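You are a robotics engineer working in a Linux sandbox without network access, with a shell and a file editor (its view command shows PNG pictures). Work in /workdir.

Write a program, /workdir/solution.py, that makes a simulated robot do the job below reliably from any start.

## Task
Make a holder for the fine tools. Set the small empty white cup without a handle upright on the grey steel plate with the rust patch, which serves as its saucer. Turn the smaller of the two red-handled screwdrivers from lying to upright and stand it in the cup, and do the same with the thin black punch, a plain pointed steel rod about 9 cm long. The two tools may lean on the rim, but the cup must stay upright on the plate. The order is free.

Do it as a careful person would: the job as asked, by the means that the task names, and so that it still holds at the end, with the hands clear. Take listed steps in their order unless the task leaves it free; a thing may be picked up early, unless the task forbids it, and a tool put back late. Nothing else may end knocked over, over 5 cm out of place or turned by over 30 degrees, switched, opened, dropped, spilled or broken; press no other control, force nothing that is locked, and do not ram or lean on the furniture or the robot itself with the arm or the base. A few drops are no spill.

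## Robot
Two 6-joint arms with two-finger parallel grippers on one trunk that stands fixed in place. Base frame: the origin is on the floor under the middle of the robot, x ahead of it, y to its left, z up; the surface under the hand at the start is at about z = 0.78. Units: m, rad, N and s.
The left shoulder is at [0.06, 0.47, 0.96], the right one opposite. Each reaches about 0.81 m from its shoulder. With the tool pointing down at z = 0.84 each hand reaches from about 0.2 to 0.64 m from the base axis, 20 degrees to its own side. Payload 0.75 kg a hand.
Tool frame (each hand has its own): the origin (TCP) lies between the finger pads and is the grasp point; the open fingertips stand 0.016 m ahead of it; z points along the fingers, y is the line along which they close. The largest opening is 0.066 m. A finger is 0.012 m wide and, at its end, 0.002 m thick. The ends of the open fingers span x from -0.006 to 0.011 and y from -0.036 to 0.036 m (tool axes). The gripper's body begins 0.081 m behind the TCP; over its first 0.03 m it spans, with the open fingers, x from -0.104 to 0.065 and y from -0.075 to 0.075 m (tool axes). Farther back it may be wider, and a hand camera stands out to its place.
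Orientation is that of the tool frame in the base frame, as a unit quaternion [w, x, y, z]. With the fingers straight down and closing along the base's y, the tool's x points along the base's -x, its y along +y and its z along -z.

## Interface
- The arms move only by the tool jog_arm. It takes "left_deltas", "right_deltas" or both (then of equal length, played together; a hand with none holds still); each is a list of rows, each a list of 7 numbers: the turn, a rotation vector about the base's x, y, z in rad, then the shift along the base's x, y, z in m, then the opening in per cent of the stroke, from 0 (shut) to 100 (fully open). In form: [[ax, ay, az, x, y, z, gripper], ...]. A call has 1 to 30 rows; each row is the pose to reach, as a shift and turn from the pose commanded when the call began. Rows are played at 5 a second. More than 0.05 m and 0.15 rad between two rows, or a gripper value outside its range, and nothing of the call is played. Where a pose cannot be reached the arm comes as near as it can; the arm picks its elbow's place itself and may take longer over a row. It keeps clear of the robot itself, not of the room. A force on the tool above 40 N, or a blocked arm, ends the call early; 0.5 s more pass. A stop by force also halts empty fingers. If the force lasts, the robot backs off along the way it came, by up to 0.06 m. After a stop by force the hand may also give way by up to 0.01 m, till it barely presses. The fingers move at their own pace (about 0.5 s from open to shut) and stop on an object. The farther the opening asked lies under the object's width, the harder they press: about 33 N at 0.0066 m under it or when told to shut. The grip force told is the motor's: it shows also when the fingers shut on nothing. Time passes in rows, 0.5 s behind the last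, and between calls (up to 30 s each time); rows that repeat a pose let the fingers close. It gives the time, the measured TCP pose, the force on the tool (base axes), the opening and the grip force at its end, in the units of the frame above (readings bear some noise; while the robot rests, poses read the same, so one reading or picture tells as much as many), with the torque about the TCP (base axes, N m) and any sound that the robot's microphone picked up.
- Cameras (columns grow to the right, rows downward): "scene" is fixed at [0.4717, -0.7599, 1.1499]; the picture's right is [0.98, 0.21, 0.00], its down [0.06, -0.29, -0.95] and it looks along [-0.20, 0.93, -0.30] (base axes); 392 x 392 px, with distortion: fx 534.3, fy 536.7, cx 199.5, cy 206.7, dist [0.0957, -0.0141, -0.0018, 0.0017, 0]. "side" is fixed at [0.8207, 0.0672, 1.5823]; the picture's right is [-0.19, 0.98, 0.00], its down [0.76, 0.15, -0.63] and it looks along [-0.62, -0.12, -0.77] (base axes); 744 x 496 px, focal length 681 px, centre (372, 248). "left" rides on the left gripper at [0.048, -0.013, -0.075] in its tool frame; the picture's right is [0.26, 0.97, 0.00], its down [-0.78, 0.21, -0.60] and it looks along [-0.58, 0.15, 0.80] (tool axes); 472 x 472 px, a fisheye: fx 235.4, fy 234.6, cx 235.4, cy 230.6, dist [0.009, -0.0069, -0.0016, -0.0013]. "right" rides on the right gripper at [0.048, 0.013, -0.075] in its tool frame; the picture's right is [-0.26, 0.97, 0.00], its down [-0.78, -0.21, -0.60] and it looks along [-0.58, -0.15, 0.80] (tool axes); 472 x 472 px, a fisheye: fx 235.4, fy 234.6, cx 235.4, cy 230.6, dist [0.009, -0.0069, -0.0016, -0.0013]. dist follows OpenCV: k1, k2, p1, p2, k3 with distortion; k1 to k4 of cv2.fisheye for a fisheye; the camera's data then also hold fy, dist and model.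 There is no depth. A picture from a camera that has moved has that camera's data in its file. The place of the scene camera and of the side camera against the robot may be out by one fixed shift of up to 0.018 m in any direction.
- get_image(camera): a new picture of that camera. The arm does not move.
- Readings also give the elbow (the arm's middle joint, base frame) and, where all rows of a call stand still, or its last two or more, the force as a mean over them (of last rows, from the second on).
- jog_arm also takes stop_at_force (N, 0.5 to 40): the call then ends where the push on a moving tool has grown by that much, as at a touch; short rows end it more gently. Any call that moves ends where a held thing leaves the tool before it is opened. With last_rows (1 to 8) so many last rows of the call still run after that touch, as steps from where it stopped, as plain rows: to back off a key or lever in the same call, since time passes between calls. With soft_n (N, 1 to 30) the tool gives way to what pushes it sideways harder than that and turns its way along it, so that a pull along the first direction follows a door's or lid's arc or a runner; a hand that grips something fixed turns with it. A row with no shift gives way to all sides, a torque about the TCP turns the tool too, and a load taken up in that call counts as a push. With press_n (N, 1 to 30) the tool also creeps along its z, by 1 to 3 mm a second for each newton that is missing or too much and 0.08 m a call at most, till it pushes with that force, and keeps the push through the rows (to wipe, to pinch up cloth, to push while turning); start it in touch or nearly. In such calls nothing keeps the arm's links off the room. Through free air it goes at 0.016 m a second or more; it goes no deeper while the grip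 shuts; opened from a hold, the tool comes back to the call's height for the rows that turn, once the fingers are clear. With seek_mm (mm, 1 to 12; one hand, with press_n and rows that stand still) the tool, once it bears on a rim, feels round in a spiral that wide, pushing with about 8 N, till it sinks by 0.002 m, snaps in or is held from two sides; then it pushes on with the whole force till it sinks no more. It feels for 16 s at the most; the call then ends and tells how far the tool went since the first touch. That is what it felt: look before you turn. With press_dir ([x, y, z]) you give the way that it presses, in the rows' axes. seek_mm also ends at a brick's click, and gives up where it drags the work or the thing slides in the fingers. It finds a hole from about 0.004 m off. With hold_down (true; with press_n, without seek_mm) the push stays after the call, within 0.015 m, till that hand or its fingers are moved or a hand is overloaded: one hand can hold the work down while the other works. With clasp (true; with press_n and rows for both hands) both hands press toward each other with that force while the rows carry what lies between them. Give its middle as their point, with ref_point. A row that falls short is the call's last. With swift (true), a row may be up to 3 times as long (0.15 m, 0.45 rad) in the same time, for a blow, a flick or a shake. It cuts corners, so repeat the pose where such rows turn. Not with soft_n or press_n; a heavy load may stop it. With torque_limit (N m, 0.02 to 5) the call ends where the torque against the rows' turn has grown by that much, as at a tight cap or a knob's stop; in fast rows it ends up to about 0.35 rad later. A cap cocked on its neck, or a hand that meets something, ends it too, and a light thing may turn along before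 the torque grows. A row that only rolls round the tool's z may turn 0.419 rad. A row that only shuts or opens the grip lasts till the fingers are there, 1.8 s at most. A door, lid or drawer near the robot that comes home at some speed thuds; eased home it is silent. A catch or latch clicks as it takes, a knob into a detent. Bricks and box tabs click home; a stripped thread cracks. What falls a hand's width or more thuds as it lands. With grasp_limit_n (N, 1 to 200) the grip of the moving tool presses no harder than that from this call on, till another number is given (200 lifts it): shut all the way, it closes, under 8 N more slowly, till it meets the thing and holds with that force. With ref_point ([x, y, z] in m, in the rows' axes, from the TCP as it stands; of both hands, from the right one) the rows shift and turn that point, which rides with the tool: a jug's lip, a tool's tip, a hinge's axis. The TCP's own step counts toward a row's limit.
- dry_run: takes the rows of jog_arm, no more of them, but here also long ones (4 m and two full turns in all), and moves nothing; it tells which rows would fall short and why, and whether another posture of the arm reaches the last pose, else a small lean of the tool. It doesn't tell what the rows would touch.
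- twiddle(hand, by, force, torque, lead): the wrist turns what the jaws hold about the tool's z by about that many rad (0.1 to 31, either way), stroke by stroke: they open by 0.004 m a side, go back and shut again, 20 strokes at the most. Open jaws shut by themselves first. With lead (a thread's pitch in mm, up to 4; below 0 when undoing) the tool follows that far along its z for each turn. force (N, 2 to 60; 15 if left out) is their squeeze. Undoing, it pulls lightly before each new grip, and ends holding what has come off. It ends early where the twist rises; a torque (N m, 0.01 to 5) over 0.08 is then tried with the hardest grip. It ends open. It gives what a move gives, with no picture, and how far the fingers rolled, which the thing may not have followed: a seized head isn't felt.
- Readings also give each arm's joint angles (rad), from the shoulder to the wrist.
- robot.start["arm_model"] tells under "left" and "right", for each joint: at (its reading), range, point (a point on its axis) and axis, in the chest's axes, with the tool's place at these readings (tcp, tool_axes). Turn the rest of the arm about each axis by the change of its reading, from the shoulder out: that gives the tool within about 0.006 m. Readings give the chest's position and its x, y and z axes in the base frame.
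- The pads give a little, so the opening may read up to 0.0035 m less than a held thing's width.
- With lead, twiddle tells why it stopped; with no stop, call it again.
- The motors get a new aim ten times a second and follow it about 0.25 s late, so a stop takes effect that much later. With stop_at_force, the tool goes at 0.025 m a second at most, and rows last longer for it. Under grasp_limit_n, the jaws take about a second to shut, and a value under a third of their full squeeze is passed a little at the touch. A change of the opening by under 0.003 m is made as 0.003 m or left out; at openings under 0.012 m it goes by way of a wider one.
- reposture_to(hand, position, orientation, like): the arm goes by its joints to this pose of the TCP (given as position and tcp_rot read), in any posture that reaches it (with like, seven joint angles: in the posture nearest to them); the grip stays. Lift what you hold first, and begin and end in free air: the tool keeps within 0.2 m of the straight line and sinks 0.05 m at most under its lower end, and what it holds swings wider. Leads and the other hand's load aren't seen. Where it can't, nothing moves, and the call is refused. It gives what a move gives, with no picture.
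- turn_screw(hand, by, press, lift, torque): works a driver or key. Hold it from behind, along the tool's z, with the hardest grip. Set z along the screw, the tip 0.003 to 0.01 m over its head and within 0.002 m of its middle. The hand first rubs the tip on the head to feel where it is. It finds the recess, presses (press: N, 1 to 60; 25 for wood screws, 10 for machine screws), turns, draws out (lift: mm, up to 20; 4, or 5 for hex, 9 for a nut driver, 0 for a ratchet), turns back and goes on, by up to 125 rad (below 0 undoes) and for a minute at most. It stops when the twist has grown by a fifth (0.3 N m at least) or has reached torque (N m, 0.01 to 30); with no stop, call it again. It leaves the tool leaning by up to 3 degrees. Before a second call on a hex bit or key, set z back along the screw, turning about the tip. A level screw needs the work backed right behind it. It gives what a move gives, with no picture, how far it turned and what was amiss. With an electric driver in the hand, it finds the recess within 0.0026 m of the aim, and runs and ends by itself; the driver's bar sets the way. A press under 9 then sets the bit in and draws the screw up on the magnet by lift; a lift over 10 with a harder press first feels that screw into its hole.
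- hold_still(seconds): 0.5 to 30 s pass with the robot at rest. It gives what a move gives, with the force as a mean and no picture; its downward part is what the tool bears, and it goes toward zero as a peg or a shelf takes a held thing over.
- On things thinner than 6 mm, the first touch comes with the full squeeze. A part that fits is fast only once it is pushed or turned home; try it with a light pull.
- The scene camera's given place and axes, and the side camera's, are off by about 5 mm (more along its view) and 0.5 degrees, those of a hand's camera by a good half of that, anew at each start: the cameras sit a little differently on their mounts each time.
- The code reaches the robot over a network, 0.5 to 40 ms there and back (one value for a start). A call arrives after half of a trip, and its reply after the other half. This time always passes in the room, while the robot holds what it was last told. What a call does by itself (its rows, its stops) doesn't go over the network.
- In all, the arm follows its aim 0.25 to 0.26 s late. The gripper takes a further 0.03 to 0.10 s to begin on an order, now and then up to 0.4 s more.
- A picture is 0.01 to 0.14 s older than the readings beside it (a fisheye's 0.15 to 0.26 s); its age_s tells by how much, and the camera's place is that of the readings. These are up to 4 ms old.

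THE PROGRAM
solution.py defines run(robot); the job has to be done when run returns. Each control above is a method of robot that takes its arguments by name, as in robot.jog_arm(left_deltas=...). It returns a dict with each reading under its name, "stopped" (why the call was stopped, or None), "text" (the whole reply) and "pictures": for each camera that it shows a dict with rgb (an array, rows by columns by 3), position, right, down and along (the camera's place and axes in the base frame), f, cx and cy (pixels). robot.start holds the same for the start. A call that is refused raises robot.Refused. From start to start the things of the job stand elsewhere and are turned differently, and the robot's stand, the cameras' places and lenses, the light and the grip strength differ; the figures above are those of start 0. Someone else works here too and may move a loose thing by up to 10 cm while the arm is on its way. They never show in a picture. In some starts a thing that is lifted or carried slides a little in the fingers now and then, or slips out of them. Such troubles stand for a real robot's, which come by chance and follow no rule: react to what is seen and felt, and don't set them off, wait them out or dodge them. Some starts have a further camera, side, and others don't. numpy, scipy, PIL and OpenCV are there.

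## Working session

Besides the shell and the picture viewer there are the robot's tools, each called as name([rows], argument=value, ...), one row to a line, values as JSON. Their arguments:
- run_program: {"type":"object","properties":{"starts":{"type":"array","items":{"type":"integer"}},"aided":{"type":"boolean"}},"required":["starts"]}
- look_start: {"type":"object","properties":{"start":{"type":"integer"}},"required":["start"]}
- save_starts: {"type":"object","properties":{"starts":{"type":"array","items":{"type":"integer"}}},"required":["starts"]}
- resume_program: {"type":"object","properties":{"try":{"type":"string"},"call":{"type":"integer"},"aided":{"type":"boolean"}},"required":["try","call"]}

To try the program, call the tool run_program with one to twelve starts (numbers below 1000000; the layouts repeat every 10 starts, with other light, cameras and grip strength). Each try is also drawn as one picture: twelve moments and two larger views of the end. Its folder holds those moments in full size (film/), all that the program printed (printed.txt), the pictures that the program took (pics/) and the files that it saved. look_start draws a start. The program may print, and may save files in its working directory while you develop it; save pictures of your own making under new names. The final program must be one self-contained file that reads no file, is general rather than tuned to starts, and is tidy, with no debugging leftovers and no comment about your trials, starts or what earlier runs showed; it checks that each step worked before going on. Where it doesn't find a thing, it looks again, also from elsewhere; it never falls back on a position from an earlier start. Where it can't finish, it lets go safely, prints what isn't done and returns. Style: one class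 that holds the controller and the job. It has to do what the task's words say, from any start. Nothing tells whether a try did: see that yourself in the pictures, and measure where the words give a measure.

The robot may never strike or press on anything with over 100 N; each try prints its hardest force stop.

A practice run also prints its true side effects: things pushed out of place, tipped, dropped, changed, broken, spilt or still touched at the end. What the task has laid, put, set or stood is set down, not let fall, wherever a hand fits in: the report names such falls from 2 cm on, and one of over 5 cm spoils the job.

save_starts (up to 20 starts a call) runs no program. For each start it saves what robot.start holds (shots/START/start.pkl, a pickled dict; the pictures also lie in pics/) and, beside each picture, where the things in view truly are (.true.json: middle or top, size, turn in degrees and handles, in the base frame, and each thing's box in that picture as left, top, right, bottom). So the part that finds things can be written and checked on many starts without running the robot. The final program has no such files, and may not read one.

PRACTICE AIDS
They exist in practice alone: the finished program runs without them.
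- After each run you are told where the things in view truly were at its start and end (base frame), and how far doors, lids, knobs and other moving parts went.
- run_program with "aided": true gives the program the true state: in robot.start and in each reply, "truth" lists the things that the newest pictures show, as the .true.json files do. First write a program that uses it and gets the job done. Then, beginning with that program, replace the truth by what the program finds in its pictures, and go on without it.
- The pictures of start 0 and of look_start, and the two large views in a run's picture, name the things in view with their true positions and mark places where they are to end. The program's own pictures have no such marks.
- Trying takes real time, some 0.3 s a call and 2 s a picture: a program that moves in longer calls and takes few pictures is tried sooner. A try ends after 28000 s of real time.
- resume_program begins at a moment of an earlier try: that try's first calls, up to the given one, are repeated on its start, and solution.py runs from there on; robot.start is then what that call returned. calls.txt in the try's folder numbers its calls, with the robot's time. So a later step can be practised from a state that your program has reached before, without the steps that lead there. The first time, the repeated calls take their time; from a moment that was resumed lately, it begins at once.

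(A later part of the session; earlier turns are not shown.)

```bash
cd /workdir && sed -n 640,921p src/c_job.py; cat src/z_dev.py; cat build.sh
```

```text
            cost = self.strain(hand, (position, axes), (position + (CUP_HEIGHT + 0.012) * UP, axes))
            if cost < best.cost:
                points = body @ axes.T + position
                cost += self.crowding(points, mind_cup=False) + 0.05 * (10 - lean)
                cost += 500 * (0.010 - merit.max())
                cost += sum(4 * ramp(gap(points, tool.marks[0]).min(), 0.018, 0.008)
                            for tool in self.stood.values())
                if cost < best.cost:
                    best = SimpleNamespace(cost=cost, position=position, axes=axes, swivel=swivel)
        return best

    def touch_down(self, hand, position, axes):
        """Lowers the fingertips till the bench holds them back, then takes the load off them."""
        self.move(hand, position + 0.006 * UP, axes, CREEP)
        self.settle(hand, position + 0.006 * UP, axes)
        sag, over, height = self.sag[hand].copy(), self.joints(hand), np.inf
        for depth in (0.002, 0.0045, 0.007, 0.0095):
            self.move(hand, position - depth * UP, axes, 0.003)
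            self.sag[hand] = sag.copy()
            before, height = height, self.pose(hand)[0][2]
            if before - height < 0.001 and height < position[2] + 0.004:
                break
        q, pressing = self.joints(hand), self.aim[hand]
        self.play(hand, [q + sag + 0.5 * np.sign(over - q) * JOINT_FRICTION] * 2)
        if self.pose(hand)[0][2] > height + 0.001:
            self.play(hand, [pressing] * 2)

    def pick_tool(self, name):
        """Takes a lying tool by its butt and returns the hand."""
        if name not in self.things or self.things[name].quality == 0:
            self.locate(name)
        self.offered.discard(name)
        grasp = self.approach(name, lambda choice=None: self.plan_tool_grasp(name, choice),
                              (0.05, 0.016), clear_opening(name))
        hand = grasp.hand
        self.touch_down(hand, grasp.position, grasp.axes)
        self.grip(hand, 0.0)
        if not self.holds(hand, name) or self.update(name, self.look(hand)) > 0.009:
            self.grip(hand, clear_opening(name))
            raise RuntimeError(f"the fingers did not close on the butt of the {name}")
        self.take(hand, name)
        self.seen_mat |= segment_distance(bench_grid(ROOM_CELL, BENCH_Z),
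                                          *self.things[name].marks) < 0.012
        return hand

    def carry(self, hand, position, axes):
        """Lifts the held tool and brings it to a pose, low over free mat, where a fall does least.

        The direct way is shifted sideways and in height, step by step, as is cheapest overall."""
        held, (start, start_axes) = self.held[hand], self.pose(hand)
        lift = self.line(hand, self.joints(hand), start + 0.03 * UP, start_axes, 0.007)
        direct = lift and self.swing(hand, lift[-1], position, axes, FAST)
        if not direct:
            raise RuntimeError(f"the {hand} arm has no way to carry the {held.name}")
        poses = [self.pose_at(hand, q) for q in lift[-1:] * 6 + direct + direct[-1:] * 7]
        steps = np.arange(-6, 7)[:, None]
        shifts = 0.02 * steps[:, None] * unit(np.cross(UP, position - start)) + 0.015 * steps * UP
        room, body = self.mat_room(held.name), self.body(hand)
        ends = np.concatenate([held.marks, finger_points(0, 1)])
        totals = [np.where(shifts.any(-1), np.inf, 0.0)]
        for at, frame in poses:
            places = at + shifts
            points = places[:, :, None] + body @ frame.T
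            points[..., 2] = np.maximum(points[..., 2], BENCH_Z)
            middle = places + frame @ held.marks.mean(0)
            exposed = ramp(room[self.cells(middle)[:2]], 0.06, 0)
            cost = 4 * self.crowding(points) + 10 * (middle[..., 2] - BENCH_Z) * (1 + 2 * exposed)
            cost += 100 * (places[..., 2] + (ends @ frame[2]).min() < BENCH_Z + 0.022)
            cost += [[100 * (self.solve(hand, place, frame, 0.05) is None) for place in row]
                     for row in places]
            totals.append(minimum_filter(totals[-1], 3) + cost + np.linalg.norm(shifts, axis=-1))
        shift, path = np.zeros(3), direct[-1:]
        for (at, frame), total in zip(poses[::-1], totals[::-1]):
            near = np.linalg.norm(shifts - shift, axis=-1) < 0.027
            shift = shifts[near][total[near].argmin()]
            q = self.solve(hand, at + shift, frame, 0.05)
            if q is not None and np.abs(q - path[0]).max() > 0.001:
                path.insert(0, q)
        path = np.repeat(lift[-1:] + path + direct[-1:], 2, axis=0)
        self.follow(hand, lift + list(uniform_filter(path, (3, 1), mode="nearest"))[1:])

    def free_places(self, hand):
        """The middles of a few free stretches of mat, best within reach of both arms."""
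        places, room = bench_grid(ROOM_CELL, BENCH_Z), self.mat_room(self.held[hand].name)
        cost = 8 * ramp(room, 0.06, 0.0) + sum(
            (1 + 3 * (each == hand)) * ramp(gap(places, SHOULDER[each]), 0.52, 0.6) for each in HANDS)
        cost += 2 * gap(places, self.pose(hand)[0])
        for _ in range(5):
            best = np.unravel_index(cost.argmin(), cost.shape)
            yield cost[best], places[best]
            cost = np.where(gap(places, places[best]) < 0.035, np.inf, cost)

    def lay_down(self, hand):
        """Lays the held tool on free mat, handy for the arm nearer the cup.

        The hand comes down on an arc round the tip's place: however the tool has swung, its tip
        lands there and it is turned flat."""
        held, options = self.held[hand], []
        way, length = unit(held.marks[1] - held.marks[0]), np.linalg.norm(held.marks[1] - PINCH)
        lean = np.clip(np.arctan2(way[2], way[0]), 0, 0.35)
        nearer = min(SHOULDER.values(), key=lambda at: gap(at, self.things["cup"].marks[0]))
        body = hand_points(clear_opening(held.name))
        for (cost, place), heading in product(self.free_places(hand), np.radians(range(0, 360, 15))):
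            axes, flat = hand_axes(heading, -lean), -level(heading)
            tip = at_height(place + length / 2 * flat - axes @ PINCH,
                            BENCH_Z - (body @ axes[2]).min())
            arc = [tip + length * (np.sin(slope) * UP - np.cos(slope) * flat)
                   for slope in np.linspace(1.4, 0, 15)]
            cost += self.strain(hand, (arc[0], axes), (arc[-1], axes))
            if cost < np.inf:
                cost += sum(self.crowding(body @ axes.T + position) for position in arc[::7]) / 2
                cost -= 2 * flat @ unit(at_height(nearer - place, 0))
            options.append(SimpleNamespace(cost=cost, arc=arc, axes=axes,
                                           marks=place + np.outer([-0.5, 0.5], length * flat)))
        plan = cheapest(options)
        self.make_way_for(hand)
        self.travel(hand, plan.arc[0], plan.axes)
        path = [self.solve(hand, position, plan.axes, slack=0.1) for position in plan.arc[1:]]
        self.follow(hand, [q for q in path if q is not None])
        self.let_go(hand)
        self.things[held.name] = thing_at(plan.marks)
        self.offered.discard(held.name)
        self.rise(hand, 0.05)

    def watch(self, hand, stand, used):
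        """Brings the other hand to where it sees the cup and the tool over it from the side."""
        rim, watcher = self.things["cup"].marks[1], OTHER[hand]
        busy = KDTree(np.concatenate([
            self.arm_points(hand, stand.position + height * UP, stand.axes)
            for height in (0.0, 0.05, 0.11)]))
        tool = rim + np.linspace(0.02, 0.09, 8)[:, None] * UP

        def penalty(camera, position, axes):
            room = busy.query(self.arm_points(watcher, position, axes))[0].min()
            behind = hit_level(camera, tool - camera, BENCH_Z)
            on_mat = self.seen_mat[self.cells(behind)[:2]]
            return ((np.inf if room < 0.035 else 6 * ramp(room, 0.065, 0.035)) - 2 * on_mat.mean()
                    - 6 * abs(unit(at_height(camera - rim, 0)) @ stand.axes[:, 1])
                    + sum(8 * ramp(np.linalg.norm(camera - view.position), 0.1, 0) for view in used))

        pose = self.vantage(watcher, rim + 0.03 * UP, (-0.25, 0, 1), (30, 20, 40, 50),
                            (0.22, 0.25, 0.28, 0.32), penalty)
        if pose.cost == np.inf:
            raise RuntimeError(f"the {watcher} hand gets no view of the cup")
        self.travel(watcher, pose.position, pose.axes, STROKE)

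    def hover(self, hand, name, swivels=range(-75, 76, 15)):
        """Holds the tool upright over the cup; returns the pose in which it will stand there."""
        stand = self.plan_stand(hand, name, self.held[hand].marks, swivels)
        if stand.cost > 25:
            raise RuntimeError(f"the {hand} hand can't stand the {name} as it holds it")
        above = stand.position + (CUP_HEIGHT + (0.026 if self.stood else 0.012)) * UP
        if name not in self.offered:
            self.offered.add(name)
            self.carry(hand, above, stand.axes)
        else:
            self.travel(hand, above, stand.axes)
        self.settle(hand, above, stand.axes)
        return stand

    def aim_at_cup(self, hand, name):
        """Corrects the hover by side views till they confirm both cup and tool."""
        stand, used = self.hover(hand, name), []
        self.watch(hand, stand, used)
        for _ in range(6):
            view = self.look(OTHER[hand])
            slid, moved = self.update_held(hand, view), self.update("cup", view)
            if moved < np.inf and not self.cup_is_seated():
                raise RuntimeError("the cup is not where it was on the plate")
            change = max(slid, moved)
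            if change < 0.004:
                return stand
            if change < 0.015:
                stand = self.hover(hand, name, [stand.swivel])
                continue
            self.make_way_for(hand)
            if change < np.inf:
                stand = self.hover(hand, name)
            elif len(used) < 2:
                used.append(view)
            else:
                break
            self.watch(hand, stand, used)
        raise RuntimeError(f"the {name} was not seen at rest over the cup")

    def stand_tool(self, name):
        hand = self.pick_tool(name)
        stand = self.aim_at_cup(hand, name)
        for height in (CUP_HEIGHT - 0.02, 0.0):
            self.move(hand, stand.position + height * UP, stand.axes, CREEP)
            view = self.look(OTHER[hand])
            slid, moved = self.update_held(hand, view), self.update("cup", view)
            if 0.008 < moved < np.inf or (height > 0 and max(slid, moved) == np.inf):
                raise RuntimeError(f"the {name} was not seen to go into the cup")
            tip, (base, rim) = self.in_base(hand, self.held[hand].marks[1]), self.things["cup"].marks
            if gap(tip, rim) > CUP_BORE or tip[2] > base[2] + CUP_FLOOR + height + 0.012:
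                raise RuntimeError(f"the {name} did not go into the cup")
        self.let_go(hand)
        self.move(hand, stand.position + 0.02 * UP - 0.03 * stand.axes[:, 2], stand.axes, CREEP)
        self.rise(hand, 0.035)

    # ------------------------------------------------------------------------------- the job

    def inspect(self):
        """Finds out from close by where cup and plate are and which tools stand in the cup."""
        view, sightings, self.stood = self.locate("cup"), [], {}
        if "plate" not in self.things or self.update("plate", view) > 0.01:
            self.locate("plate")
        while len(self.stood) < len(self.offered) and len(sightings) < 4:
            view = self.look_down_at(self.things["cup"].marks[1], 0.16,
                                     [used for used, _ in sightings], (32, 40, 24, 48))
            if self.update("cup", view) > 0.01:
                raise RuntimeError("the cup did not stay in its place")
            sightings.append((view, self.things["cup"]))
            if len(sightings) > 1:
                tools = {name: find_standing_tool(sightings, name) for name in self.offered}
                self.stood = {name: tool for name, tool in tools.items() if tool.quality > 0.25}

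    def steps_left(self):
        seated = {"cup", "plate"} <= set(self.things) and self.cup_is_seated()
        return ["cup"] * (not seated) + [name for name in TOOLS if name not in self.stood]

    def free_hands(self):
        """After a failed step: lifts the hands clear and sets down what is still held."""
        for hand in HANDS:
            held = self.held.get(hand)
            if held and not self.holds(hand, held.name):
                self.let_go(hand)
            elif not held and self.opening[hand] == 0:
                self.grip(hand, min(self.reading[hand + "_opening"] + 0.014, STROKE))
            height = self.pose(hand)[0][2]
            if hand not in self.held and height < 0.91:
                self.rise(hand, 0.06)
            elif held and held.name in self.offered and height < 0.97:
                self.rise(hand, 0.98 - height)
            if hand in self.adrift:
                self.regain(hand)
        for hand, held in list(self.held.items()):
            if held.name == "cup":
                axes = self.pose(hand)[1]
                self.carry_cup(hand, axes, held.origin)
                self.lower_cup(hand, axes, held.origin)
            else:
                self.lay_down(hand)

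    def attempt(self, step, *args):
        """Runs a step and tells whether it went through."""
        try:
            step(*args)
            return True
        except RuntimeError as trouble:
            print(f"{step.__name__}: {trouble}")
            return False

    def run(self):
        tries, todo = dict.fromkeys(("cup", "inspect", *TOOLS), 0), ["cup", *TOOLS]
        surveyed = any(self.attempt(self.survey) for _ in range(3))
        while surveyed and tries["inspect"] < 3:
            if not any(self.attempt(self.free_hands) for _ in range(3)):
                break
            if not self.attempt(self.inspect):
                tries["inspect"] += 1
                continue
            todo = self.steps_left()
            doable = [name for name in (["cup"] if "cup" in todo else todo) if tries[name] < TRIES]
            if not doable:
                break
            tries[doable[0]] += 1
            if doable[0] == "cup":
                self.attempt(self.set_cup_on_plate)
            else:
                self.attempt(self.stand_tool, doable[0])
        for hand in HANDS:
            self.attempt(self.park, hand)
        for name in todo:
            print("Not done: the", name, "is not", "on the plate." if name == "cup" else "in the cup.")
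        if not todo:
            print("Done: the cup is on the plate and both tools stand in it.")


def run(robot):
    ToolHolderJob(robot).run()


# ======== development only
import pickle as _pk, traceback as _tb, time as _tm, builtins as _bi
_LOG=[]
def dbg(*a): _LOG.append(' '.join(str(np.round(x,4)) if isinstance(x,(np.ndarray,float)) else str(x) for x in a))
def print(*a): dbg('>>>',*a); _bi.print(' '.join(map(str,a))[:80])
class _Rec:
    def __init__(s,r): s.r=r; s.start=r.start; s.Refused=r.Refused; s.calls=[]; s.truth={}; s.note(r.start)
    def note(s,o):
        for t in o.get('truth',[]): s.truth[t['name']]=t
    def __getattr__(s,n):
        f=getattr(s.r,n)
        def g(**k):
            o=f(**k); s.note(o); s.calls.append((n,k,o))
            x=[l for l in o['text'].split('\n') if not l.startswith(('left_','right_','chest','t:','stops so far')) and 'joints allow' not in l]
            if n!='get_image' and (x or o.get('stopped')): dbg('  !!',len(s.calls),n,x)
            return o
        return g
_JOB=[]
def _n(): return len(_JOB[0].robot.calls)
def _wrap(name,show=None):
    f=getattr(ToolHolderJob,name)
    def g(self,*a,**k):
        r=f(self,*a,**k)
        dbg(len(self.robot.calls),name,*show(self,a,r))
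        return r
    g.__name__=name
    setattr(ToolHolderJob,name,g)
def _wrapf(name):
    f=globals()[name]
    def g(*a,**k):
        r=f(*a,**k)
        dbg('     ',name,[x for x in a if isinstance(x,(str,float))],r and (round(float(r.quality),2),r.marks.round(4).tolist()))
        return r
    globals()[name]=g
for _f in('find_cup','find_held_cup','find_plate','find_lying_tool','find_held_tool','find_standing_tool'): _wrapf(_f)
def _err(s,a,r):
    p,R=s.pose(a[0]); return [a[0],a[1].round(3),'err',((p-a[1])*1000).round(1),np.degrees(turn_between(a[2],R)).round(1),'F',s.reading[a[0]+'_contact_force'],'t',s.reading['t']]
for _f in('move','travel','touch_down'): _wrap(_f,_err)
_NM={'cup':'soap cup','plate':'steel plate','punch':'centre punch','screwdriver':'small screwdriver'}
_wrap('grip',lambda s,a,r:[a,r,s.reading[a[0]+'_grip_force']])
_wrap('look',lambda s,a,r:[a,'ties',len(s.ties),'dz',round(s.calibration[-1]*1000,1),'op',s.reading[a[0]+'_opening']])
_wrap('approach',lambda s,a,r:[a[0],r.choice,float(r.cost)])
_wrap('update',lambda s,a,r:[a[0],float(r),'truth',s.robot.truth.get(_NM[a[0]],{}).get('centre')])
def _held(s,a,r):
    h=s.held[a[0]]; t=s.robot.truth.get(_NM[h.name],{}).get('centre'); m=s.in_base(a[0],h.marks).mean(0)
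    return [h.name,float(r),'mid',m,'truth',t,'d',t and (1000*(np.array(t)-m)).round(1)]
_wrap('update_held',_held)
_wrap('aim_at_cup',lambda s,a,r:[a,float(r.cost),'foot',s.in_base(a[0],s.held[a[0]].marks)[1]-s.things['cup'].marks[1]])
_wrap('regain',lambda s,a,r:[a,s.adrift,(s.joints(a[0])-s.aim[a[0]]).round(3)])
_wrap('hover',lambda s,a,r:[a,r.swivel,float(r.cost),'tilt',float(np.degrees(np.arccos(-r.axes[2,2])).round())])
_wrap('inspect',lambda s,a,r:[s.steps_left()])
_wrap('survey',lambda s,a,r:[len(s.ties),s.bench_front,np.degrees(s.offsets('left')).round(1),np.degrees(s.offsets('right')).round(1),{k:(v.marks.mean(0).round(3).tolist(),round(float(v.quality),2)) for k,v in s.things.items()}])
def run(robot):
    r=_Rec(robot); job=None; t0=_tm.process_time()
    try:
        job=ToolHolderJob(r); _JOB[:]=[job]; job.run()
    except Exception: dbg(_tb.format_exc()); _bi.print(_tb.format_exc()[-150:])
    dbg('cpu',_tm.process_time()-t0)
    open('dbg.txt','w').write('\n'.join(_LOG)+'\n')
    _pk.dump((robot.start,r.calls,job.calibration),open('rec.pkl','wb'))
#!/bin/bash
cd /workdir
cat src/a_geom.py src/b_see.py src/c_job.py > core.py
case $1 in
 final) cp core.py solution.py;;
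 aid) { cat core.py; echo "AID=True"; cat src/z_dev.py; } > solution.py;;
 *) { cat core.py; echo "AID=False"; cat src/z_dev.py; } > solution.py;;
esac
python3 -c "import ast;ast.parse(open('solution.py').read())"
```

```bash
cd /workdir && ./build.sh dev && rm -rf src_010 && cp -r src src_010 && ls runs | tail -8
```

```text
008_start6
008_start8
009_start0
009_start11
009_start12
009_start2
009_start6
009_start8
```

run_program(starts=[0,1,3,4,5,7,9,6], aided=true)

```text
start 0: the program ran to its end; ended at 246 s after 111 calls; force stops 0; side effects: none; picture: runs/010_start0/film.png
truly, at the start (base frame, m): soap cup middle [0.462, -0.246, 0.815], turned 119.0 degrees; steel plate middle [0.465, -0.08, 0.784], turned -90.0 degrees; small screwdriver middle [0.389, 0.256, 0.786], turned -128.0 degrees; centre punch middle [0.355, -0.034, 0.783], turned 145.0 degrees; tailstock handwheel middle [0.376, 0.312, 0.883], turned to -0.0 degrees (shut 0.0, open 360.0); drill lever middle [0.686, -0.395, 1.043], turned to -0.0 degrees (shut 0.0, open 72.0); large screwdriver middle [0.394, 0.193, 0.792], turned -112.0 degrees; emery stick middle [0.541, -0.355, 0.785], turned 85.0 degrees; drill switch middle [0.689, -0.35, 0.972], turned to 0.0 degrees (shut 0.0, open 24.0); t-handle key middle [0.445, 0.135, 0.784], turned -35.0 degrees; drill quill middle [0.72, -0.35, 0.948], slid to -0.0 (shut 0.0, open 0.036); hand file middle [0.588, -0.364, 0.791], turned 94.0 degrees; black lever middle [0.455, 0.202, 0.787], turned -162.0 degrees; socket screw middle [0.439, 0.214, 0.783], turned 71.0 degrees; feed handwheel middle [0.312, 0.33, 0.815], turned to 0.0 degrees (shut 0.0, open 360.0); wooden mallet middle [0.49, 0.096, 0.811], turned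 -90.0 degrees
truly, at the end (base frame, m): soap cup middle [0.467, -0.08, 0.823], turned 133.0 degrees; steel plate middle [0.465, -0.08, 0.784], turned -90.0 degrees; small screwdriver middle [0.464, -0.084, 0.831], turned 143.0 degrees; centre punch middle [0.478, -0.08, 0.833], turned -19.0 degrees; tailstock handwheel middle [0.376, 0.312, 0.883], turned to -0.0 degrees (shut 0.0, open 360.0); cross slide middle [0.322, 0.443, 0.849], slid to -0.0 (shut -0.022, open 0.009); first chuck jaw middle [0.384, 0.53, 0.898], slid to 0.0 (shut 0.0, open 0.004); swarf tangle middle [0.33, 0.398, 0.829], turned -90.0 degrees; lathe chuck middle [0.376, 0.545, 0.885], turned to 0.0 degrees (shut 0.0, open 360.0); cross slide handwheel middle [0.234, 0.453, 0.827], turned to -0.0 degrees (shut 0.0, open 360.0); lathe carriage middle [0.316, 0.453, 0.825], slid to 0.0 (shut -0.066, open 0.018); feed handwheel middle [0.312, 0.33, 0.815], turned to 0.0 degrees (shut 0.0, open 360.0); barrel plug middle [0.485, 0.407, 0.785], turned -46.0 degrees; large screwdriver middle [0.394, 0.193, 0.792], turned -112.0 degrees; socket screw middle [0.439, 0.214, 0.783], turned 71.0 degrees; wedge clamp middle [0.5, 0.5, 0.783], turned -90.0 degrees
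truly, parts that move: tailstock handwheel turns from 0 (shut) to 360 (open) degrees: -0 at the start, -0 to -0 on the way, -0 at the end; drill lever turns from 0 (shut) to 72 (open) degrees: -0 at the start, -0 to -0 on the way, -0 at the end; drill switch turns from 0 (shut) to 24 (open) degrees: 0 at the start, 0 to 0 on the way, 0 at the end; drill quill slides from 0 (shut) to 36 (open) mm: -0 at the start, -0 to -0 on the way, -0 at the end; feed handwheel turns from 0 (shut) to 360 (open) degrees: 0 at the start, 0 to 0 on the way, 0 at the end; motor shaft turns from 0 (shut) to 360 (open) degrees: -0 at the start, -0 to -0 on the way, -0 at the end; cross slide slides from -22 (shut) to 9 (open) mm: -0 at the start, -0 to -0 on the way, -0 at the end; first chuck jaw slides from 0 (shut) to 4 (open) mm: 0 at the start, 0 to 0 on the way, 0 at the end
Done: the cup is on the plate and both tools stand in it.

start 1: the program ran to its end; ended at 244 s after 109 calls; force stops 0; side effects: none; picture: runs/010_start1/film.png
truly, at the start (base frame, m): soap cup middle [0.42, -0.247, 0.815], turned 174.0 degrees; steel plate middle [0.435, -0.133, 0.784], turned 168.0 degrees; small screwdriver middle [0.389, 0.256, 0.786], turned -128.0 degrees; centre punch middle [0.283, -0.109, 0.783], turned 140.0 degrees; large screwdriver middle [0.394, 0.192, 0.792], turned -112.0 degrees; tailstock handwheel middle [0.376, 0.312, 0.883], turned to -0.0 degrees (shut 0.0, open 360.0); t-handle key middle [0.445, 0.134, 0.784], turned -35.0 degrees; wooden mallet middle [0.49, 0.096, 0.811], turned -90.0 degrees; black lever middle [0.455, 0.202, 0.787], turned -162.0 degrees; motor shaft middle [0.515, 0.214, 0.8], turned to -0.0 degrees (shut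 0.0, open 360.0); sheet offcut middle [0.546, 0.055, 0.781], turned -90.0 degrees; spare motor middle [0.542, 0.251, 0.828], turned -118.0 degrees; feed handwheel middle [0.312, 0.33, 0.815], turned to 0.0 degrees (shut 0.0, open 360.0); spacer tube middle [0.576, 0.052, 0.787], turned -117.0 degrees; tailstock quill middle [0.376, 0.382, 0.885], slid to 0.0 (shut -0.008, open 0.014); live centre middle [0.376, 0.406, 0.885], turned to 0.0 degrees (shut 0.0, open 360.0)
truly, at the end (base frame, m): soap cup middle [0.438, -0.132, 0.823], turned -176.0 degrees; steel plate middle [0.435, -0.133, 0.784], turned 168.0 degrees; small screwdriver middle [0.443, -0.128, 0.831], turned -45.0 degrees; centre punch middle [0.443, -0.143, 0.834], turned -39.0 degrees; live centre middle [0.376, 0.406, 0.885], turned to 0.0 degrees (shut 0.0, open 360.0); tailstock quill middle [0.376, 0.382, 0.885], slid to 0.0 (shut -0.008, open 0.014); half-turned bar middle [0.376, 0.476, 0.885], turned 86.0 degrees; tailstock handwheel middle [0.376, 0.312, 0.883], turned to -0.0 degrees (shut 0.0, open 360.0); cross slide middle [0.322, 0.443, 0.849], slid to -0.0 (shut -0.022, open 0.009); first chuck jaw middle [0.384, 0.53, 0.898], slid to 0.0 (shut 0.0, open 0.004); second chuck jaw middle [0.361, 0.53, 0.885], slid to 0.0 (shut 0.0, open 0.004); swarf ball middle [0.356, 0.4, 0.837], turned -90.0 degrees; lathe chuck middle [0.376, 0.545, 0.885], turned to 0.0 degrees (shut 0.0, open 360.0); cross slide handwheel middle [0.234, 0.453, 0.827], turned to -0.0 degrees (shut 0.0, open 360.0); chuck ring middle [0.376, 0.555, 0.885], turned to 2.0 degrees (shut 0.0, open 170.0); lathe carriage middle [0.316, 0.453, 0.825], slid to 0.0 (shut -0.066, open 0.018)
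truly, parts that move: tailstock handwheel turns from 0 (shut) to 360 (open) degrees: -0 at the start, -0 to -0 on the way, -0 at the end; motor shaft turns from 0 (shut) to 360 (open) degrees: -0 at the start, -0 to -0 on the way, -0 at the end; feed handwheel turns from 0 (shut) to 360 (open) degrees: 0 at the start, 0 to 0 on the way, 0 at the end; tailstock quill slides from -8 (shut) to 14 (open) mm: 0 at the start, 0 to 0 on the way, 0 at the end; live centre turns from 0 (shut) to 360 (open) degrees: 0 at the start, 0 to 0 on the way, 0 at the end; cross slide slides from -22 (shut) to 9 (open) mm: -0 at the start, -0 to -0 on the way, -0 at the end; first chuck jaw slides from 0 (shut) to 4 (open) mm: 0 at the start, 0 to 0 on the way, 0 at the end; lathe carriage slides from -66 (shut) to 18 (open) mm: 0 at the start, 0 to 0 on the way, 0 at the end
Done: the cup is on the plate and both tools stand in it.

start 3: the program ran to its end; ended at 1101 s after 388 calls; force stops 0; side effects: none; picture: runs/010_start3/film.png
truly, at the start (base frame, m): soap cup middle [0.35, -0.239, 0.815], turned 129.0 degrees; steel plate middle [0.458, -0.101, 0.784], turned 94.0 degrees; small screwdriver middle [0.389, 0.256, 0.786], turned -128.0 degrees; centre punch middle [0.271, 0.111, 0.783], turned 84.0 degrees; large screwdriver middle [0.394, 0.192, 0.792], turned -112.0 degrees; t-handle key middle [0.445, 0.134, 0.784], turned -35.0 degrees; tailstock handwheel middle [0.376, 0.312, 0.883], turned to -0.0 degrees (shut 0.0, open 360.0); wooden mallet middle [0.49, 0.096, 0.811], turned -90.0 degrees; black lever middle [0.455, 0.202, 0.787], turned -162.0 degrees; sheet offcut middle [0.546, 0.055, 0.781], turned -90.0 degrees; motor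 shaft middle [0.515, 0.214, 0.8], turned to -0.0 degrees (shut 0.0, open 360.0); spacer tube middle [0.576, 0.052, 0.787], turned -117.0 degrees; spare motor middle [0.542, 0.251, 0.828], turned -118.0 degrees; feed handwheel middle [0.312, 0.33, 0.815], turned to 0.0 degrees (shut 0.0, open 360.0); tailstock quill middle [0.376, 0.382, 0.885], slid to 0.0 (shut -0.008, open 0.014); ball-peen hammer middle [0.616, 0.062, 0.791], turned -124.0 degrees
truly, at the end (base frame, m): soap cup middle [0.459, -0.099, 0.823], turned 134.0 degrees; steel plate middle [0.458, -0.101, 0.784], turned 94.0 degrees; small screwdriver middle [0.47, -0.103, 0.835], turned -28.0 degrees; centre punch middle [0.268, 0.107, 0.783], turned 85.0 degrees; live centre middle [0.376, 0.406, 0.885], turned to 0.0 degrees (shut 0.0, open 360.0); tailstock quill middle [0.376, 0.382, 0.885], slid to 0.0 (shut -0.008, open 0.014); half-turned bar middle [0.376, 0.476, 0.885], turned 86.0 degrees; tailstock handwheel middle [0.376, 0.312, 0.883], turned to -0.0 degrees (shut 0.0, open 360.0); cross slide middle [0.322, 0.443, 0.849], slid to -0.0 (shut -0.022, open 0.009); first chuck jaw middle [0.384, 0.53, 0.898], slid to 0.0 (shut 0.0, open 0.004); second chuck jaw middle [0.361, 0.53, 0.885], slid to 0.0 (shut 0.0, open 0.004); swarf tangle middle [0.33, 0.398, 0.829], turned -90.0 degrees; cross slide handwheel middle [0.234, 0.453, 0.827], turned to -0.0 degrees (shut 0.0, open 360.0); lathe chuck middle [0.376, 0.545, 0.885], turned to 0.0 degrees (shut 0.0, open 360.0); lathe carriage middle [0.316, 0.453, 0.825], slid to 0.0 (shut -0.066, open 0.018); third chuck jaw middle [0.384, 0.53, 0.872], slid to 0.0 (shut 0.0, open 0.004)
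truly, parts that move: tailstock handwheel turns from 0 (shut) to 360 (open) degrees: -0 at the start, -0 to -0 on the way, -0 at the end; motor shaft turns from 0 (shut) to 360 (open) degrees: -0 at the start, -0 to -0 on the way, -0 at the end; feed handwheel turns from 0 (shut) to 360 (open) degrees: 0 at the start, 0 to 0 on the way, 0 at the end; tailstock quill slides from -8 (shut) to 14 (open) mm: 0 at the start, 0 to 0 on the way, 0 at the end; live centre turns from 0 (shut) to 360 (open) degrees: 0 at the start, 0 to 0 on the way, 0 at the end; cross slide slides from -22 (shut) to 9 (open) mm: -0 at the start, -0 to -0 on the way, -0 at the end; first chuck jaw slides from 0 (shut) to 4 (open) mm: 0 at the start, 0 to 0 on the way, 0 at the end; lathe carriage slides from -66 (shut) to 18 (open) mm: 0 at the start, 0 to 0 on the way, 0 at the end
stand_tool: no clear view of the punch
stand_tool: no clear view of the punch
stand_tool: the punch was not found
stand_tool: the punch was not found
stand_tool: the fingers did not close on the butt of the punch
stand_tool: the fingers did not close on the butt of the punch
stand_tool: the fingers did not close on the butt of the punch
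stand_tool: the fingers did not close on the butt of the punch
stand_tool: the punch did not stay in view
stand_tool: the punch did not stay in view
Not done: the punch is not in the cup.

start 4: the program ran to its end; ended at 631 s after 263 calls; force stops 0; side effects: none; picture: runs/010_start4/film.png
truly, at the start (base frame, m): soap cup middle [0.468, -0.328, 0.815], turned -177.0 degrees; steel plate middle [0.505, -0.169, 0.784], turned -101.0 degrees; small screwdriver middle [0.439, 0.206, 0.786], turned -128.0 degrees; centre punch middle [0.346, -0.046, 0.783], turned -18.0 degrees; large screwdriver middle [0.444, 0.142, 0.792], turned -112.0 degrees; tailstock handwheel middle [0.426, 0.262, 0.883], turned to -0.0 degrees (shut 0.0, open 360.0); t-handle key middle [0.495, 0.084, 0.784], turned -35.0 degrees; black lever middle [0.505, 0.152, 0.787], turned -162.0 degrees; wooden mallet middle [0.54, 0.046, 0.811], turned -90.0 degrees; feed handwheel middle [0.362, 0.28, 0.815], turned to 0.0 degrees (shut 0.0, open 360.0); motor shaft middle [0.565, 0.164, 0.8], turned to -0.0 degrees (shut 0.0, open 360.0); sheet offcut middle [0.596, 0.005, 0.781], turned -90.0 degrees; spare motor middle [0.592, 0.201, 0.828], turned -118.0 degrees; drill lever middle [0.735, -0.445, 1.043], turned to -0.0 degrees (shut 0.0, open 72.0); swarf tangle middle [0.38, 0.348, 0.829], turned -90.0 degrees; spacer tube middle [0.626, 0.002, 0.787], turned -117.0 degrees
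truly, at the end (base frame, m): soap cup middle [0.504, -0.156, 0.823], turned -163.0 degrees; steel plate middle [0.505, -0.169, 0.784], turned -101.0 degrees; small screwdriver middle [0.508, -0.149, 0.831], turned 145.0 degrees; centre punch middle [0.514, -0.165, 0.834], turned -32.0 degrees; half-turned bar middle [0.426, 0.426, 0.885], turned 86.0 degrees; second chuck jaw middle [0.411, 0.48, 0.885], slid to 0.0 (shut 0.0, open 0.004); first chuck jaw middle [0.434, 0.48, 0.898], slid to 0.0 (shut 0.0, open 0.004); cross slide middle [0.372, 0.393, 0.849], slid to -0.0 (shut -0.022, open 0.009); cross slide handwheel middle [0.284, 0.403, 0.827], turned to -0.0 degrees (shut 0.0, open 360.0); lathe chuck middle [0.426, 0.495, 0.885], turned to 0.0 degrees (shut 0.0, open 360.0); third chuck jaw middle [0.434, 0.48, 0.872], slid to 0.0 (shut 0.0, open 0.004); lathe carriage middle [0.366, 0.403, 0.825], slid to 0.0 (shut -0.066, open 0.018); tailstock handwheel middle [0.426, 0.262, 0.883], turned to -0.0 degrees (shut 0.0, open 360.0); paper strip middle [0.34, 0.414, 0.788], its own corners [[0.333, 0.528, 0.788], [0.333, 0.301, 0.788], [0.346, 0.301, 0.788], [0.346, 0.528, 0.788]], 100% lying open; feed handwheel middle [0.362, 0.28, 0.815], turned to 0.0 degrees (shut 0.0, open 360.0); cord switch middle [0.311, 0.569, 0.795], turned -139.0 degrees
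truly, parts that move: tailstock handwheel turns from 0 (shut) to 360 (open) degrees: -0 at the start, -0 to -0 on the way, -0 at the end; feed handwheel turns from 0 (shut) to 360 (open) degrees: 0 at the start, 0 to 0 on the way, 0 at the end; motor shaft turns from 0 (shut) to 360 (open) degrees: -0 at the start, -0 to -0 on the way, -0 at the end; drill lever turns from 0 (shut) to 72 (open) degrees: -0 at the start, -0 to -0 on the way, -0 at the end; cross slide slides from -22 (shut) to 9 (open) mm: -0 at the start, -0 to -0 on the way, -0 at the end; first chuck jaw slides from 0 (shut) to 4 (open) mm: 0 at the start, 0 to 0 on the way, 0 at the end; second chuck jaw slides from 0 (shut) to 4 (open) mm: 0 at the start, 0 to 0 on the way, 0 at the end; lathe carriage slides from -66 (shut) to 18 (open) mm: 0 at the start, 0 to 0 on the way, 0 at the end
stand_tool: the right arm stopped in row 8 (right hand): the held thing left the
stand_tool: the right arm stopped in row 9 (right hand): the held thing left the
stand_tool: the left hand can't stand the screwdriver as it holds it
stand_tool: the screwdriver did not go into the cup
Done: the cup is on the plate and both tools stand in it.

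start 5: the program ran to its end; ended at 264 s after 117 calls; force stops 0; side effects: none; picture: runs/010_start5/film.png
truly, at the start (base frame, m): soap cup middle [0.445, -0.146, 0.815], turned 27.0 degrees; steel plate middle [0.465, -0.03, 0.784], turned -90.0 degrees; small screwdriver middle [0.389, 0.306, 0.786], turned -128.0 degrees; centre punch middle [0.316, 0.115, 0.783], turned 108.0 degrees; large screwdriver middle [0.394, 0.243, 0.792], turned -112.0 degrees; tailstock handwheel middle [0.376, 0.362, 0.883], turned to -0.0 degrees (shut 0.0, open 360.0); t-handle key middle [0.445, 0.185, 0.784], turned -35.0 degrees; wooden mallet middle [0.49, 0.146, 0.811], turned -90.0 degrees; black lever middle [0.455, 0.252, 0.787], turned -162.0 degrees; motor shaft middle [0.515, 0.264, 0.8], turned to -0.0 degrees (shut 0.0, open 360.0); feed handwheel middle [0.312, 0.38, 0.815], turned to 0.0 degrees (shut 0.0, open 360.0); tailstock quill middle [0.376, 0.432, 0.885], slid to 0.0 (shut -0.008, open 0.014); sheet offcut middle [0.546, 0.105, 0.781], turned -90.0 degrees; spare motor middle [0.542, 0.301, 0.828], turned -118.0 degrees; live centre middle [0.376, 0.456, 0.885], turned to 0.0 degrees (shut 0.0, open 360.0); spacer tube middle [0.576, 0.102, 0.787], turned -117.0 degrees
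truly, at the end (base frame, m): soap cup middle [0.468, -0.031, 0.823], turned 33.0 degrees; steel plate middle [0.465, -0.03, 0.784], turned -90.0 degrees; small screwdriver middle [0.471, -0.027, 0.831], turned -36.0 degrees; centre punch middle [0.475, -0.039, 0.833], turned -45.0 degrees; tailstock quill middle [0.376, 0.432, 0.885], slid to 0.0 (shut -0.008, open 0.014); tailstock handwheel middle [0.376, 0.362, 0.883], turned to -0.0 degrees (shut 0.0, open 360.0); live centre middle [0.376, 0.456, 0.885], turned to 0.0 degrees (shut 0.0, open 360.0); half-turned bar middle [0.376, 0.527, 0.885], turned 86.0 degrees; cross slide middle [0.322, 0.493, 0.849], slid to -0.0 (shut -0.022, open 0.009); swarf ball middle [0.356, 0.45, 0.837], turned -90.0 degrees; swarf tangle middle [0.33, 0.448, 0.829], turned -90.0 degrees; feed handwheel middle [0.312, 0.38, 0.815], turned to 0.0 degrees (shut 0.0, open 360.0); first chuck jaw middle [0.384, 0.58, 0.898], slid to 0.0 (shut 0.0, open 0.004); second chuck jaw middle [0.36, 0.58, 0.885], slid to 0.0 (shut 0.0, open 0.004); cross slide handwheel middle [0.234, 0.503, 0.827], turned to -0.0 degrees (shut 0.0, open 360.0); lathe chuck middle [0.376, 0.595, 0.885], turned to 0.0 degrees (shut 0.0, open 360.0)
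truly, parts that move: tailstock handwheel turns from 0 (shut) to 360 (open) degrees: -0 at the start, -0 to -0 on the way, -0 at the end; motor shaft turns from 0 (shut) to 360 (open) degrees: -0 at the start, -0 to -0 on the way, -0 at the end; feed handwheel turns from 0 (shut) to 360 (open) degrees: 0 at the start, 0 to 0 on the way, 0 at the end; tailstock quill slides from -8 (shut) to 14 (open) mm: 0 at the start, 0 to 0 on the way, 0 at the end; live centre turns from 0 (shut) to 360 (open) degrees: 0 at the start, 0 to 0 on the way, 0 at the end; cross slide slides from -22 (shut) to 9 (open) mm: -0 at the start, -0 to -0 on the way, -0 at the end; first chuck jaw slides from 0 (shut) to 4 (open) mm: 0 at the start, 0 to 0 on the way, 0 at the end; second chuck jaw slides from 0 (shut) to 4 (open) mm: 0 at the start, 0 to 0 on the way, 0 at the end
Done: the cup is on the plate and both tools stand in it.

start 7: the program ran to its end; ended at 349 s after 153 calls; force stops 0; side effects: none; picture: runs/010_start7/film.png
truly, at the start (base frame, m): soap cup middle [0.314, -0.157, 0.815], turned 50.0 degrees; steel plate middle [0.448, -0.084, 0.784], turned 96.0 degrees; small screwdriver middle [0.389, 0.256, 0.786], turned -128.0 degrees; centre punch middle [0.311, 0.068, 0.783], turned -179.0 degrees; large screwdriver middle [0.394, 0.192, 0.792], turned -112.0 degrees; tailstock handwheel middle [0.376, 0.312, 0.883], turned to -0.0 degrees (shut 0.0, open 360.0); t-handle key middle [0.445, 0.134, 0.784], turned -35.0 degrees; wooden mallet middle [0.49, 0.096, 0.811], turned -90.0 degrees; black lever middle [0.455, 0.202, 0.787], turned -162.0 degrees; socket screw middle [0.439, 0.214, 0.783], turned 71.0 degrees; motor shaft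 middle [0.515, 0.214, 0.8], turned to -0.0 degrees (shut 0.0, open 360.0); feed handwheel middle [0.312, 0.33, 0.815], turned to 0.0 degrees (shut 0.0, open 360.0); tailstock quill middle [0.376, 0.382, 0.885], slid to 0.0 (shut -0.008, open 0.014); sheet offcut middle [0.546, 0.055, 0.781], turned -90.0 degrees; spare motor middle [0.542, 0.251, 0.828], turned -118.0 degrees; live centre middle [0.376, 0.406, 0.885], turned to 0.0 degrees (shut 0.0, open 360.0)
truly, at the end (base frame, m): soap cup middle [0.45, -0.083, 0.823], turned 47.0 degrees; steel plate middle [0.448, -0.084, 0.784], turned 96.0 degrees; small screwdriver middle [0.439, -0.085, 0.834], turned 150.0 degrees; centre punch middle [0.46, -0.086, 0.833], turned -18.0 degrees; live centre middle [0.376, 0.406, 0.885], turned to 0.0 degrees (shut 0.0, open 360.0); tailstock quill middle [0.376, 0.382, 0.885], slid to 0.0 (shut -0.008, open 0.014); half-turned bar middle [0.376, 0.476, 0.885], turned 86.0 degrees; tailstock handwheel middle [0.376, 0.312, 0.883], turned to -0.0 degrees (shut 0.0, open 360.0); cross slide middle [0.322, 0.443, 0.849], slid to -0.0 (shut -0.022, open 0.009); swarf ball middle [0.356, 0.4, 0.837], turned -90.0 degrees; lathe chuck middle [0.376, 0.545, 0.885], turned to 0.0 degrees (shut 0.0, open 360.0); cross slide handwheel middle [0.234, 0.453, 0.827], turned to -0.0 degrees (shut 0.0, open 360.0); lathe carriage middle [0.316, 0.453, 0.825], slid to 0.0 (shut -0.066, open 0.018); feed handwheel middle [0.312, 0.33, 0.815], turned to 0.0 degrees (shut 0.0, open 360.0); cord switch middle [0.261, 0.619, 0.795], turned -139.0 degrees; motor lead middle [0.533, 0.346, 0.822]
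truly, parts that move: tailstock handwheel turns from 0 (shut) to 360 (open) degrees: -0 at the start, -0 to -0 on the way, -0 at the end; motor shaft turns from 0 (shut) to 360 (open) degrees: -0 at the start, -0 to -0 on the way, -0 at the end; feed handwheel turns from 0 (shut) to 360 (open) degrees: 0 at the start, 0 to 0 on the way, 0 at the end; tailstock quill slides from -8 (shut) to 14 (open) mm: 0 at the start, 0 to 0 on the way, 0 at the end; live centre turns from 0 (shut) to 360 (open) degrees: 0 at the start, 0 to 0 on the way, 0 at the end; cross slide slides from -22 (shut) to 9 (open) mm: -0 at the start, -0 to -0 on the way, -0 at the end; first chuck jaw slides from 0 (shut) to 4 (open) mm: 0 at the start, 0 to 0 on the way, 0 at the end; second chuck jaw slides from 0 (shut) to 4 (open) mm: 0 at the start, 0 to 0 on the way, 0 at the end
stand_tool: the left arm stopped in row 14 (left hand): the held thing left the 
Done: the cup is on the plate and both tools stand in it.

start 9: the program ran to its end; ended at 243 s after 112 calls; force stops 0; side effects: none; picture: runs/010_start9/film.png
truly, at the start (base frame, m): soap cup middle [0.446, -0.241, 0.815], turned -148.0 degrees; steel plate middle [0.457, -0.097, 0.784], turned 0.0 degrees; small screwdriver middle [0.389, 0.256, 0.786], turned -128.0 degrees; centre punch middle [0.3, -0.027, 0.783], turned -93.0 degrees; large screwdriver middle [0.394, 0.192, 0.792], turned -112.0 degrees; t-handle key middle [0.445, 0.134, 0.784], turned -35.0 degrees; tailstock handwheel middle [0.376, 0.312, 0.883], turned to -0.0 degrees (shut 0.0, open 360.0); wooden mallet middle [0.49, 0.096, 0.811], turned -90.0 degrees; black lever middle [0.455, 0.202, 0.787], turned -162.0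 degrees; sheet offcut middle [0.546, 0.055, 0.781], turned -90.0 degrees; motor shaft middle [0.515, 0.214, 0.8], turned to -0.0 degrees (shut 0.0, open 360.0); spacer tube middle [0.576, 0.052, 0.787], turned -117.0 degrees; spare motor middle [0.542, 0.251, 0.828], turned -118.0 degrees; feed handwheel middle [0.312, 0.33, 0.815], turned to 0.0 degrees (shut 0.0, open 360.0); tailstock quill middle [0.376, 0.382, 0.885], slid to 0.0 (shut -0.008, open 0.014); ball-peen hammer middle [0.616, 0.062, 0.791], turned -124.0 degrees
truly, at the end (base frame, m): soap cup middle [0.458, -0.095, 0.823], turned -137.0 degrees; steel plate middle [0.457, -0.097, 0.784], turned 0.0 degrees; small screwdriver middle [0.466, -0.087, 0.832], turned -41.0 degrees; centre punch middle [0.466, -0.102, 0.833], turned -30.0 degrees; live centre middle [0.376, 0.406, 0.885], turned to 0.0 degrees (shut 0.0, open 360.0); tailstock quill middle [0.376, 0.382, 0.885], slid to 0.0 (shut -0.008, open 0.014); half-turned bar middle [0.376, 0.476, 0.885], turned 86.0 degrees; cross slide middle [0.322, 0.443, 0.849], slid to -0.0 (shut -0.022, open 0.009); tailstock handwheel middle [0.376, 0.312, 0.883], turned to -0.0 degrees (shut 0.0, open 360.0); first chuck jaw middle [0.384, 0.53, 0.898], slid to 0.0 (shut 0.0, open 0.004); second chuck jaw middle [0.361, 0.53, 0.885], slid to 0.0 (shut 0.0, open 0.004); lathe chuck middle [0.376, 0.545, 0.885], turned to 0.0 degrees (shut 0.0, open 360.0); swarf ball middle [0.356, 0.4, 0.837], turned -90.0 degrees; swarf tangle middle [0.33, 0.398, 0.829], turned -90.0 degrees; cross slide handwheel middle [0.234, 0.453, 0.827], turned to -0.0 degrees (shut 0.0, open 360.0); chuck ring middle [0.376, 0.555, 0.885], turned to 2.0 degrees (shut 0.0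, open 170.0)
truly, parts that move: tailstock handwheel turns from 0 (shut) to 360 (open) degrees: -0 at the start, -0 to -0 on the way, -0 at the end; motor shaft turns from 0 (shut) to 360 (open) degrees: -0 at the start, -0 to -0 on the way, -0 at the end; feed handwheel turns from 0 (shut) to 360 (open) degrees: 0 at the start, 0 to 0 on the way, 0 at the end; tailstock quill slides from -8 (shut) to 14 (open) mm: 0 at the start, 0 to 0 on the way, 0 at the end; live centre turns from 0 (shut) to 360 (open) degrees: 0 at the start, 0 to 0 on the way, 0 at the end; cross slide slides from -22 (shut) to 9 (open) mm: -0 at the start, -0 to -0 on the way, -0 at the end; first chuck jaw slides from 0 (shut) to 4 (open) mm: 0 at the start, 0 to 0 on the way, 0 at the end; lathe carriage slides from -66 (shut) to 18 (open) mm: 0 at the start, 0 to 0 on the way, 0 at the end
Done: the cup is on the plate and both tools stand in it.

start 6: the program ran to its end; ended at 565 s after 241 calls; force stops 0; side effects: none; picture: runs/010_start6/film.png
truly, at the start (base frame, m): soap cup middle [0.338, -0.336, 0.815], turned 101.0 degrees; steel plate middle [0.355, -0.186, 0.784], turned -130.0 degrees; small screwdriver middle [0.389, 0.206, 0.786], turned -128.0 degrees; centre punch middle [0.293, 0.114, 0.783], turned 115.0 degrees; large screwdriver middle [0.394, 0.143, 0.792], turned -112.0 degrees; tailstock handwheel middle [0.376, 0.262, 0.883], turned to -0.0 degrees (shut 0.0, open 360.0); t-handle key middle [0.445, 0.085, 0.784], turned -35.0 degrees; wooden mallet middle [0.49, 0.046, 0.811], turned -90.0 degrees; black lever middle [0.455, 0.152, 0.787], turned -162.0 degrees; motor shaft middle [0.515, 0.164, 0.8], turned to -0.0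 degrees (shut 0.0, open 360.0); sheet offcut middle [0.546, 0.005, 0.781], turned -90.0 degrees; spare motor middle [0.542, 0.201, 0.828], turned -118.0 degrees; feed handwheel middle [0.312, 0.28, 0.815], turned to 0.0 degrees (shut 0.0, open 360.0); tailstock quill middle [0.376, 0.332, 0.885], slid to 0.0 (shut -0.008, open 0.014); spacer tube middle [0.576, 0.002, 0.787], turned -117.0 degrees; drill lever middle [0.686, -0.445, 1.043], turned to -0.0 degrees (shut 0.0, open 72.0)
truly, at the end (base frame, m): soap cup middle [0.341, -0.191, 0.823], turned 124.0 degrees; steel plate middle [0.355, -0.186, 0.784], turned -130.0 degrees; small screwdriver middle [0.342, -0.178, 0.835], turned 115.0 degrees; centre punch middle [0.337, -0.188, 0.835], turned -154.0 degrees; half-turned bar middle [0.376, 0.427, 0.885], turned 86.0 degrees; live centre middle [0.376, 0.356, 0.885], turned to 0.0 degrees (shut 0.0, open 360.0); first chuck jaw middle [0.384, 0.48, 0.898], slid to 0.0 (shut 0.0, open 0.004); second chuck jaw middle [0.36, 0.48, 0.885], slid to 0.0 (shut 0.0, open 0.004); tailstock quill middle [0.376, 0.332, 0.885], slid to 0.0 (shut -0.008, open 0.014); cross slide middle [0.322, 0.393, 0.849], slid to -0.0 (shut -0.022, open 0.009); lathe chuck middle [0.376, 0.495, 0.885], turned to 0.0 degrees (shut 0.0, open 360.0); chuck ring middle [0.376, 0.505, 0.885], turned to 2.0 degrees (shut 0.0, open 170.0); cross slide handwheel middle [0.234, 0.403, 0.827], turned to -0.0 degrees (shut 0.0, open 360.0); tailstock handwheel middle [0.376, 0.262, 0.883], turned to -0.0 degrees (shut 0.0, open 360.0); lathe carriage middle [0.316, 0.403, 0.825], slid to 0.0 (shut -0.066, open 0.018); swarf ball middle [0.356, 0.35, 0.837], turned -90.0 degrees
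truly, parts that move: tailstock handwheel turns from 0 (shut) to 360 (open) degrees: -0 at the start, -0 to -0 on the way, -0 at the end; motor shaft turns from 0 (shut) to 360 (open) degrees: -0 at the start, -0 to -0 on the way, -0 at the end; feed handwheel turns from 0 (shut) to 360 (open) degrees: 0 at the start, 0 to 0 on the way, 0 at the end; tailstock quill slides from -8 (shut) to 14 (open) mm: 0 at the start, 0 to 0 on the way, 0 at the end; drill lever turns from 0 (shut) to 72 (open) degrees: -0 at the start, -0 to -0 on the way, -0 at the end; live centre turns from 0 (shut) to 360 (open) degrees: 0 at the start, 0 to 0 on the way, 0 at the end; cross slide slides from -22 (shut) to 9 (open) mm: -0 at the start, -0 to -0 on the way, -0 at the end; first chuck jaw slides from 0 (shut) to 4 (open) mm: 0 at the start, 0 to 0 on the way, 0 at the end
stand_tool: the screwdriver did not go into the cup
stand_tool: the screwdriver did not go into the cup
stand_tool: the screwdriver did not go into the cup
Done: the cup is on the plate and both tools stand in it.
```

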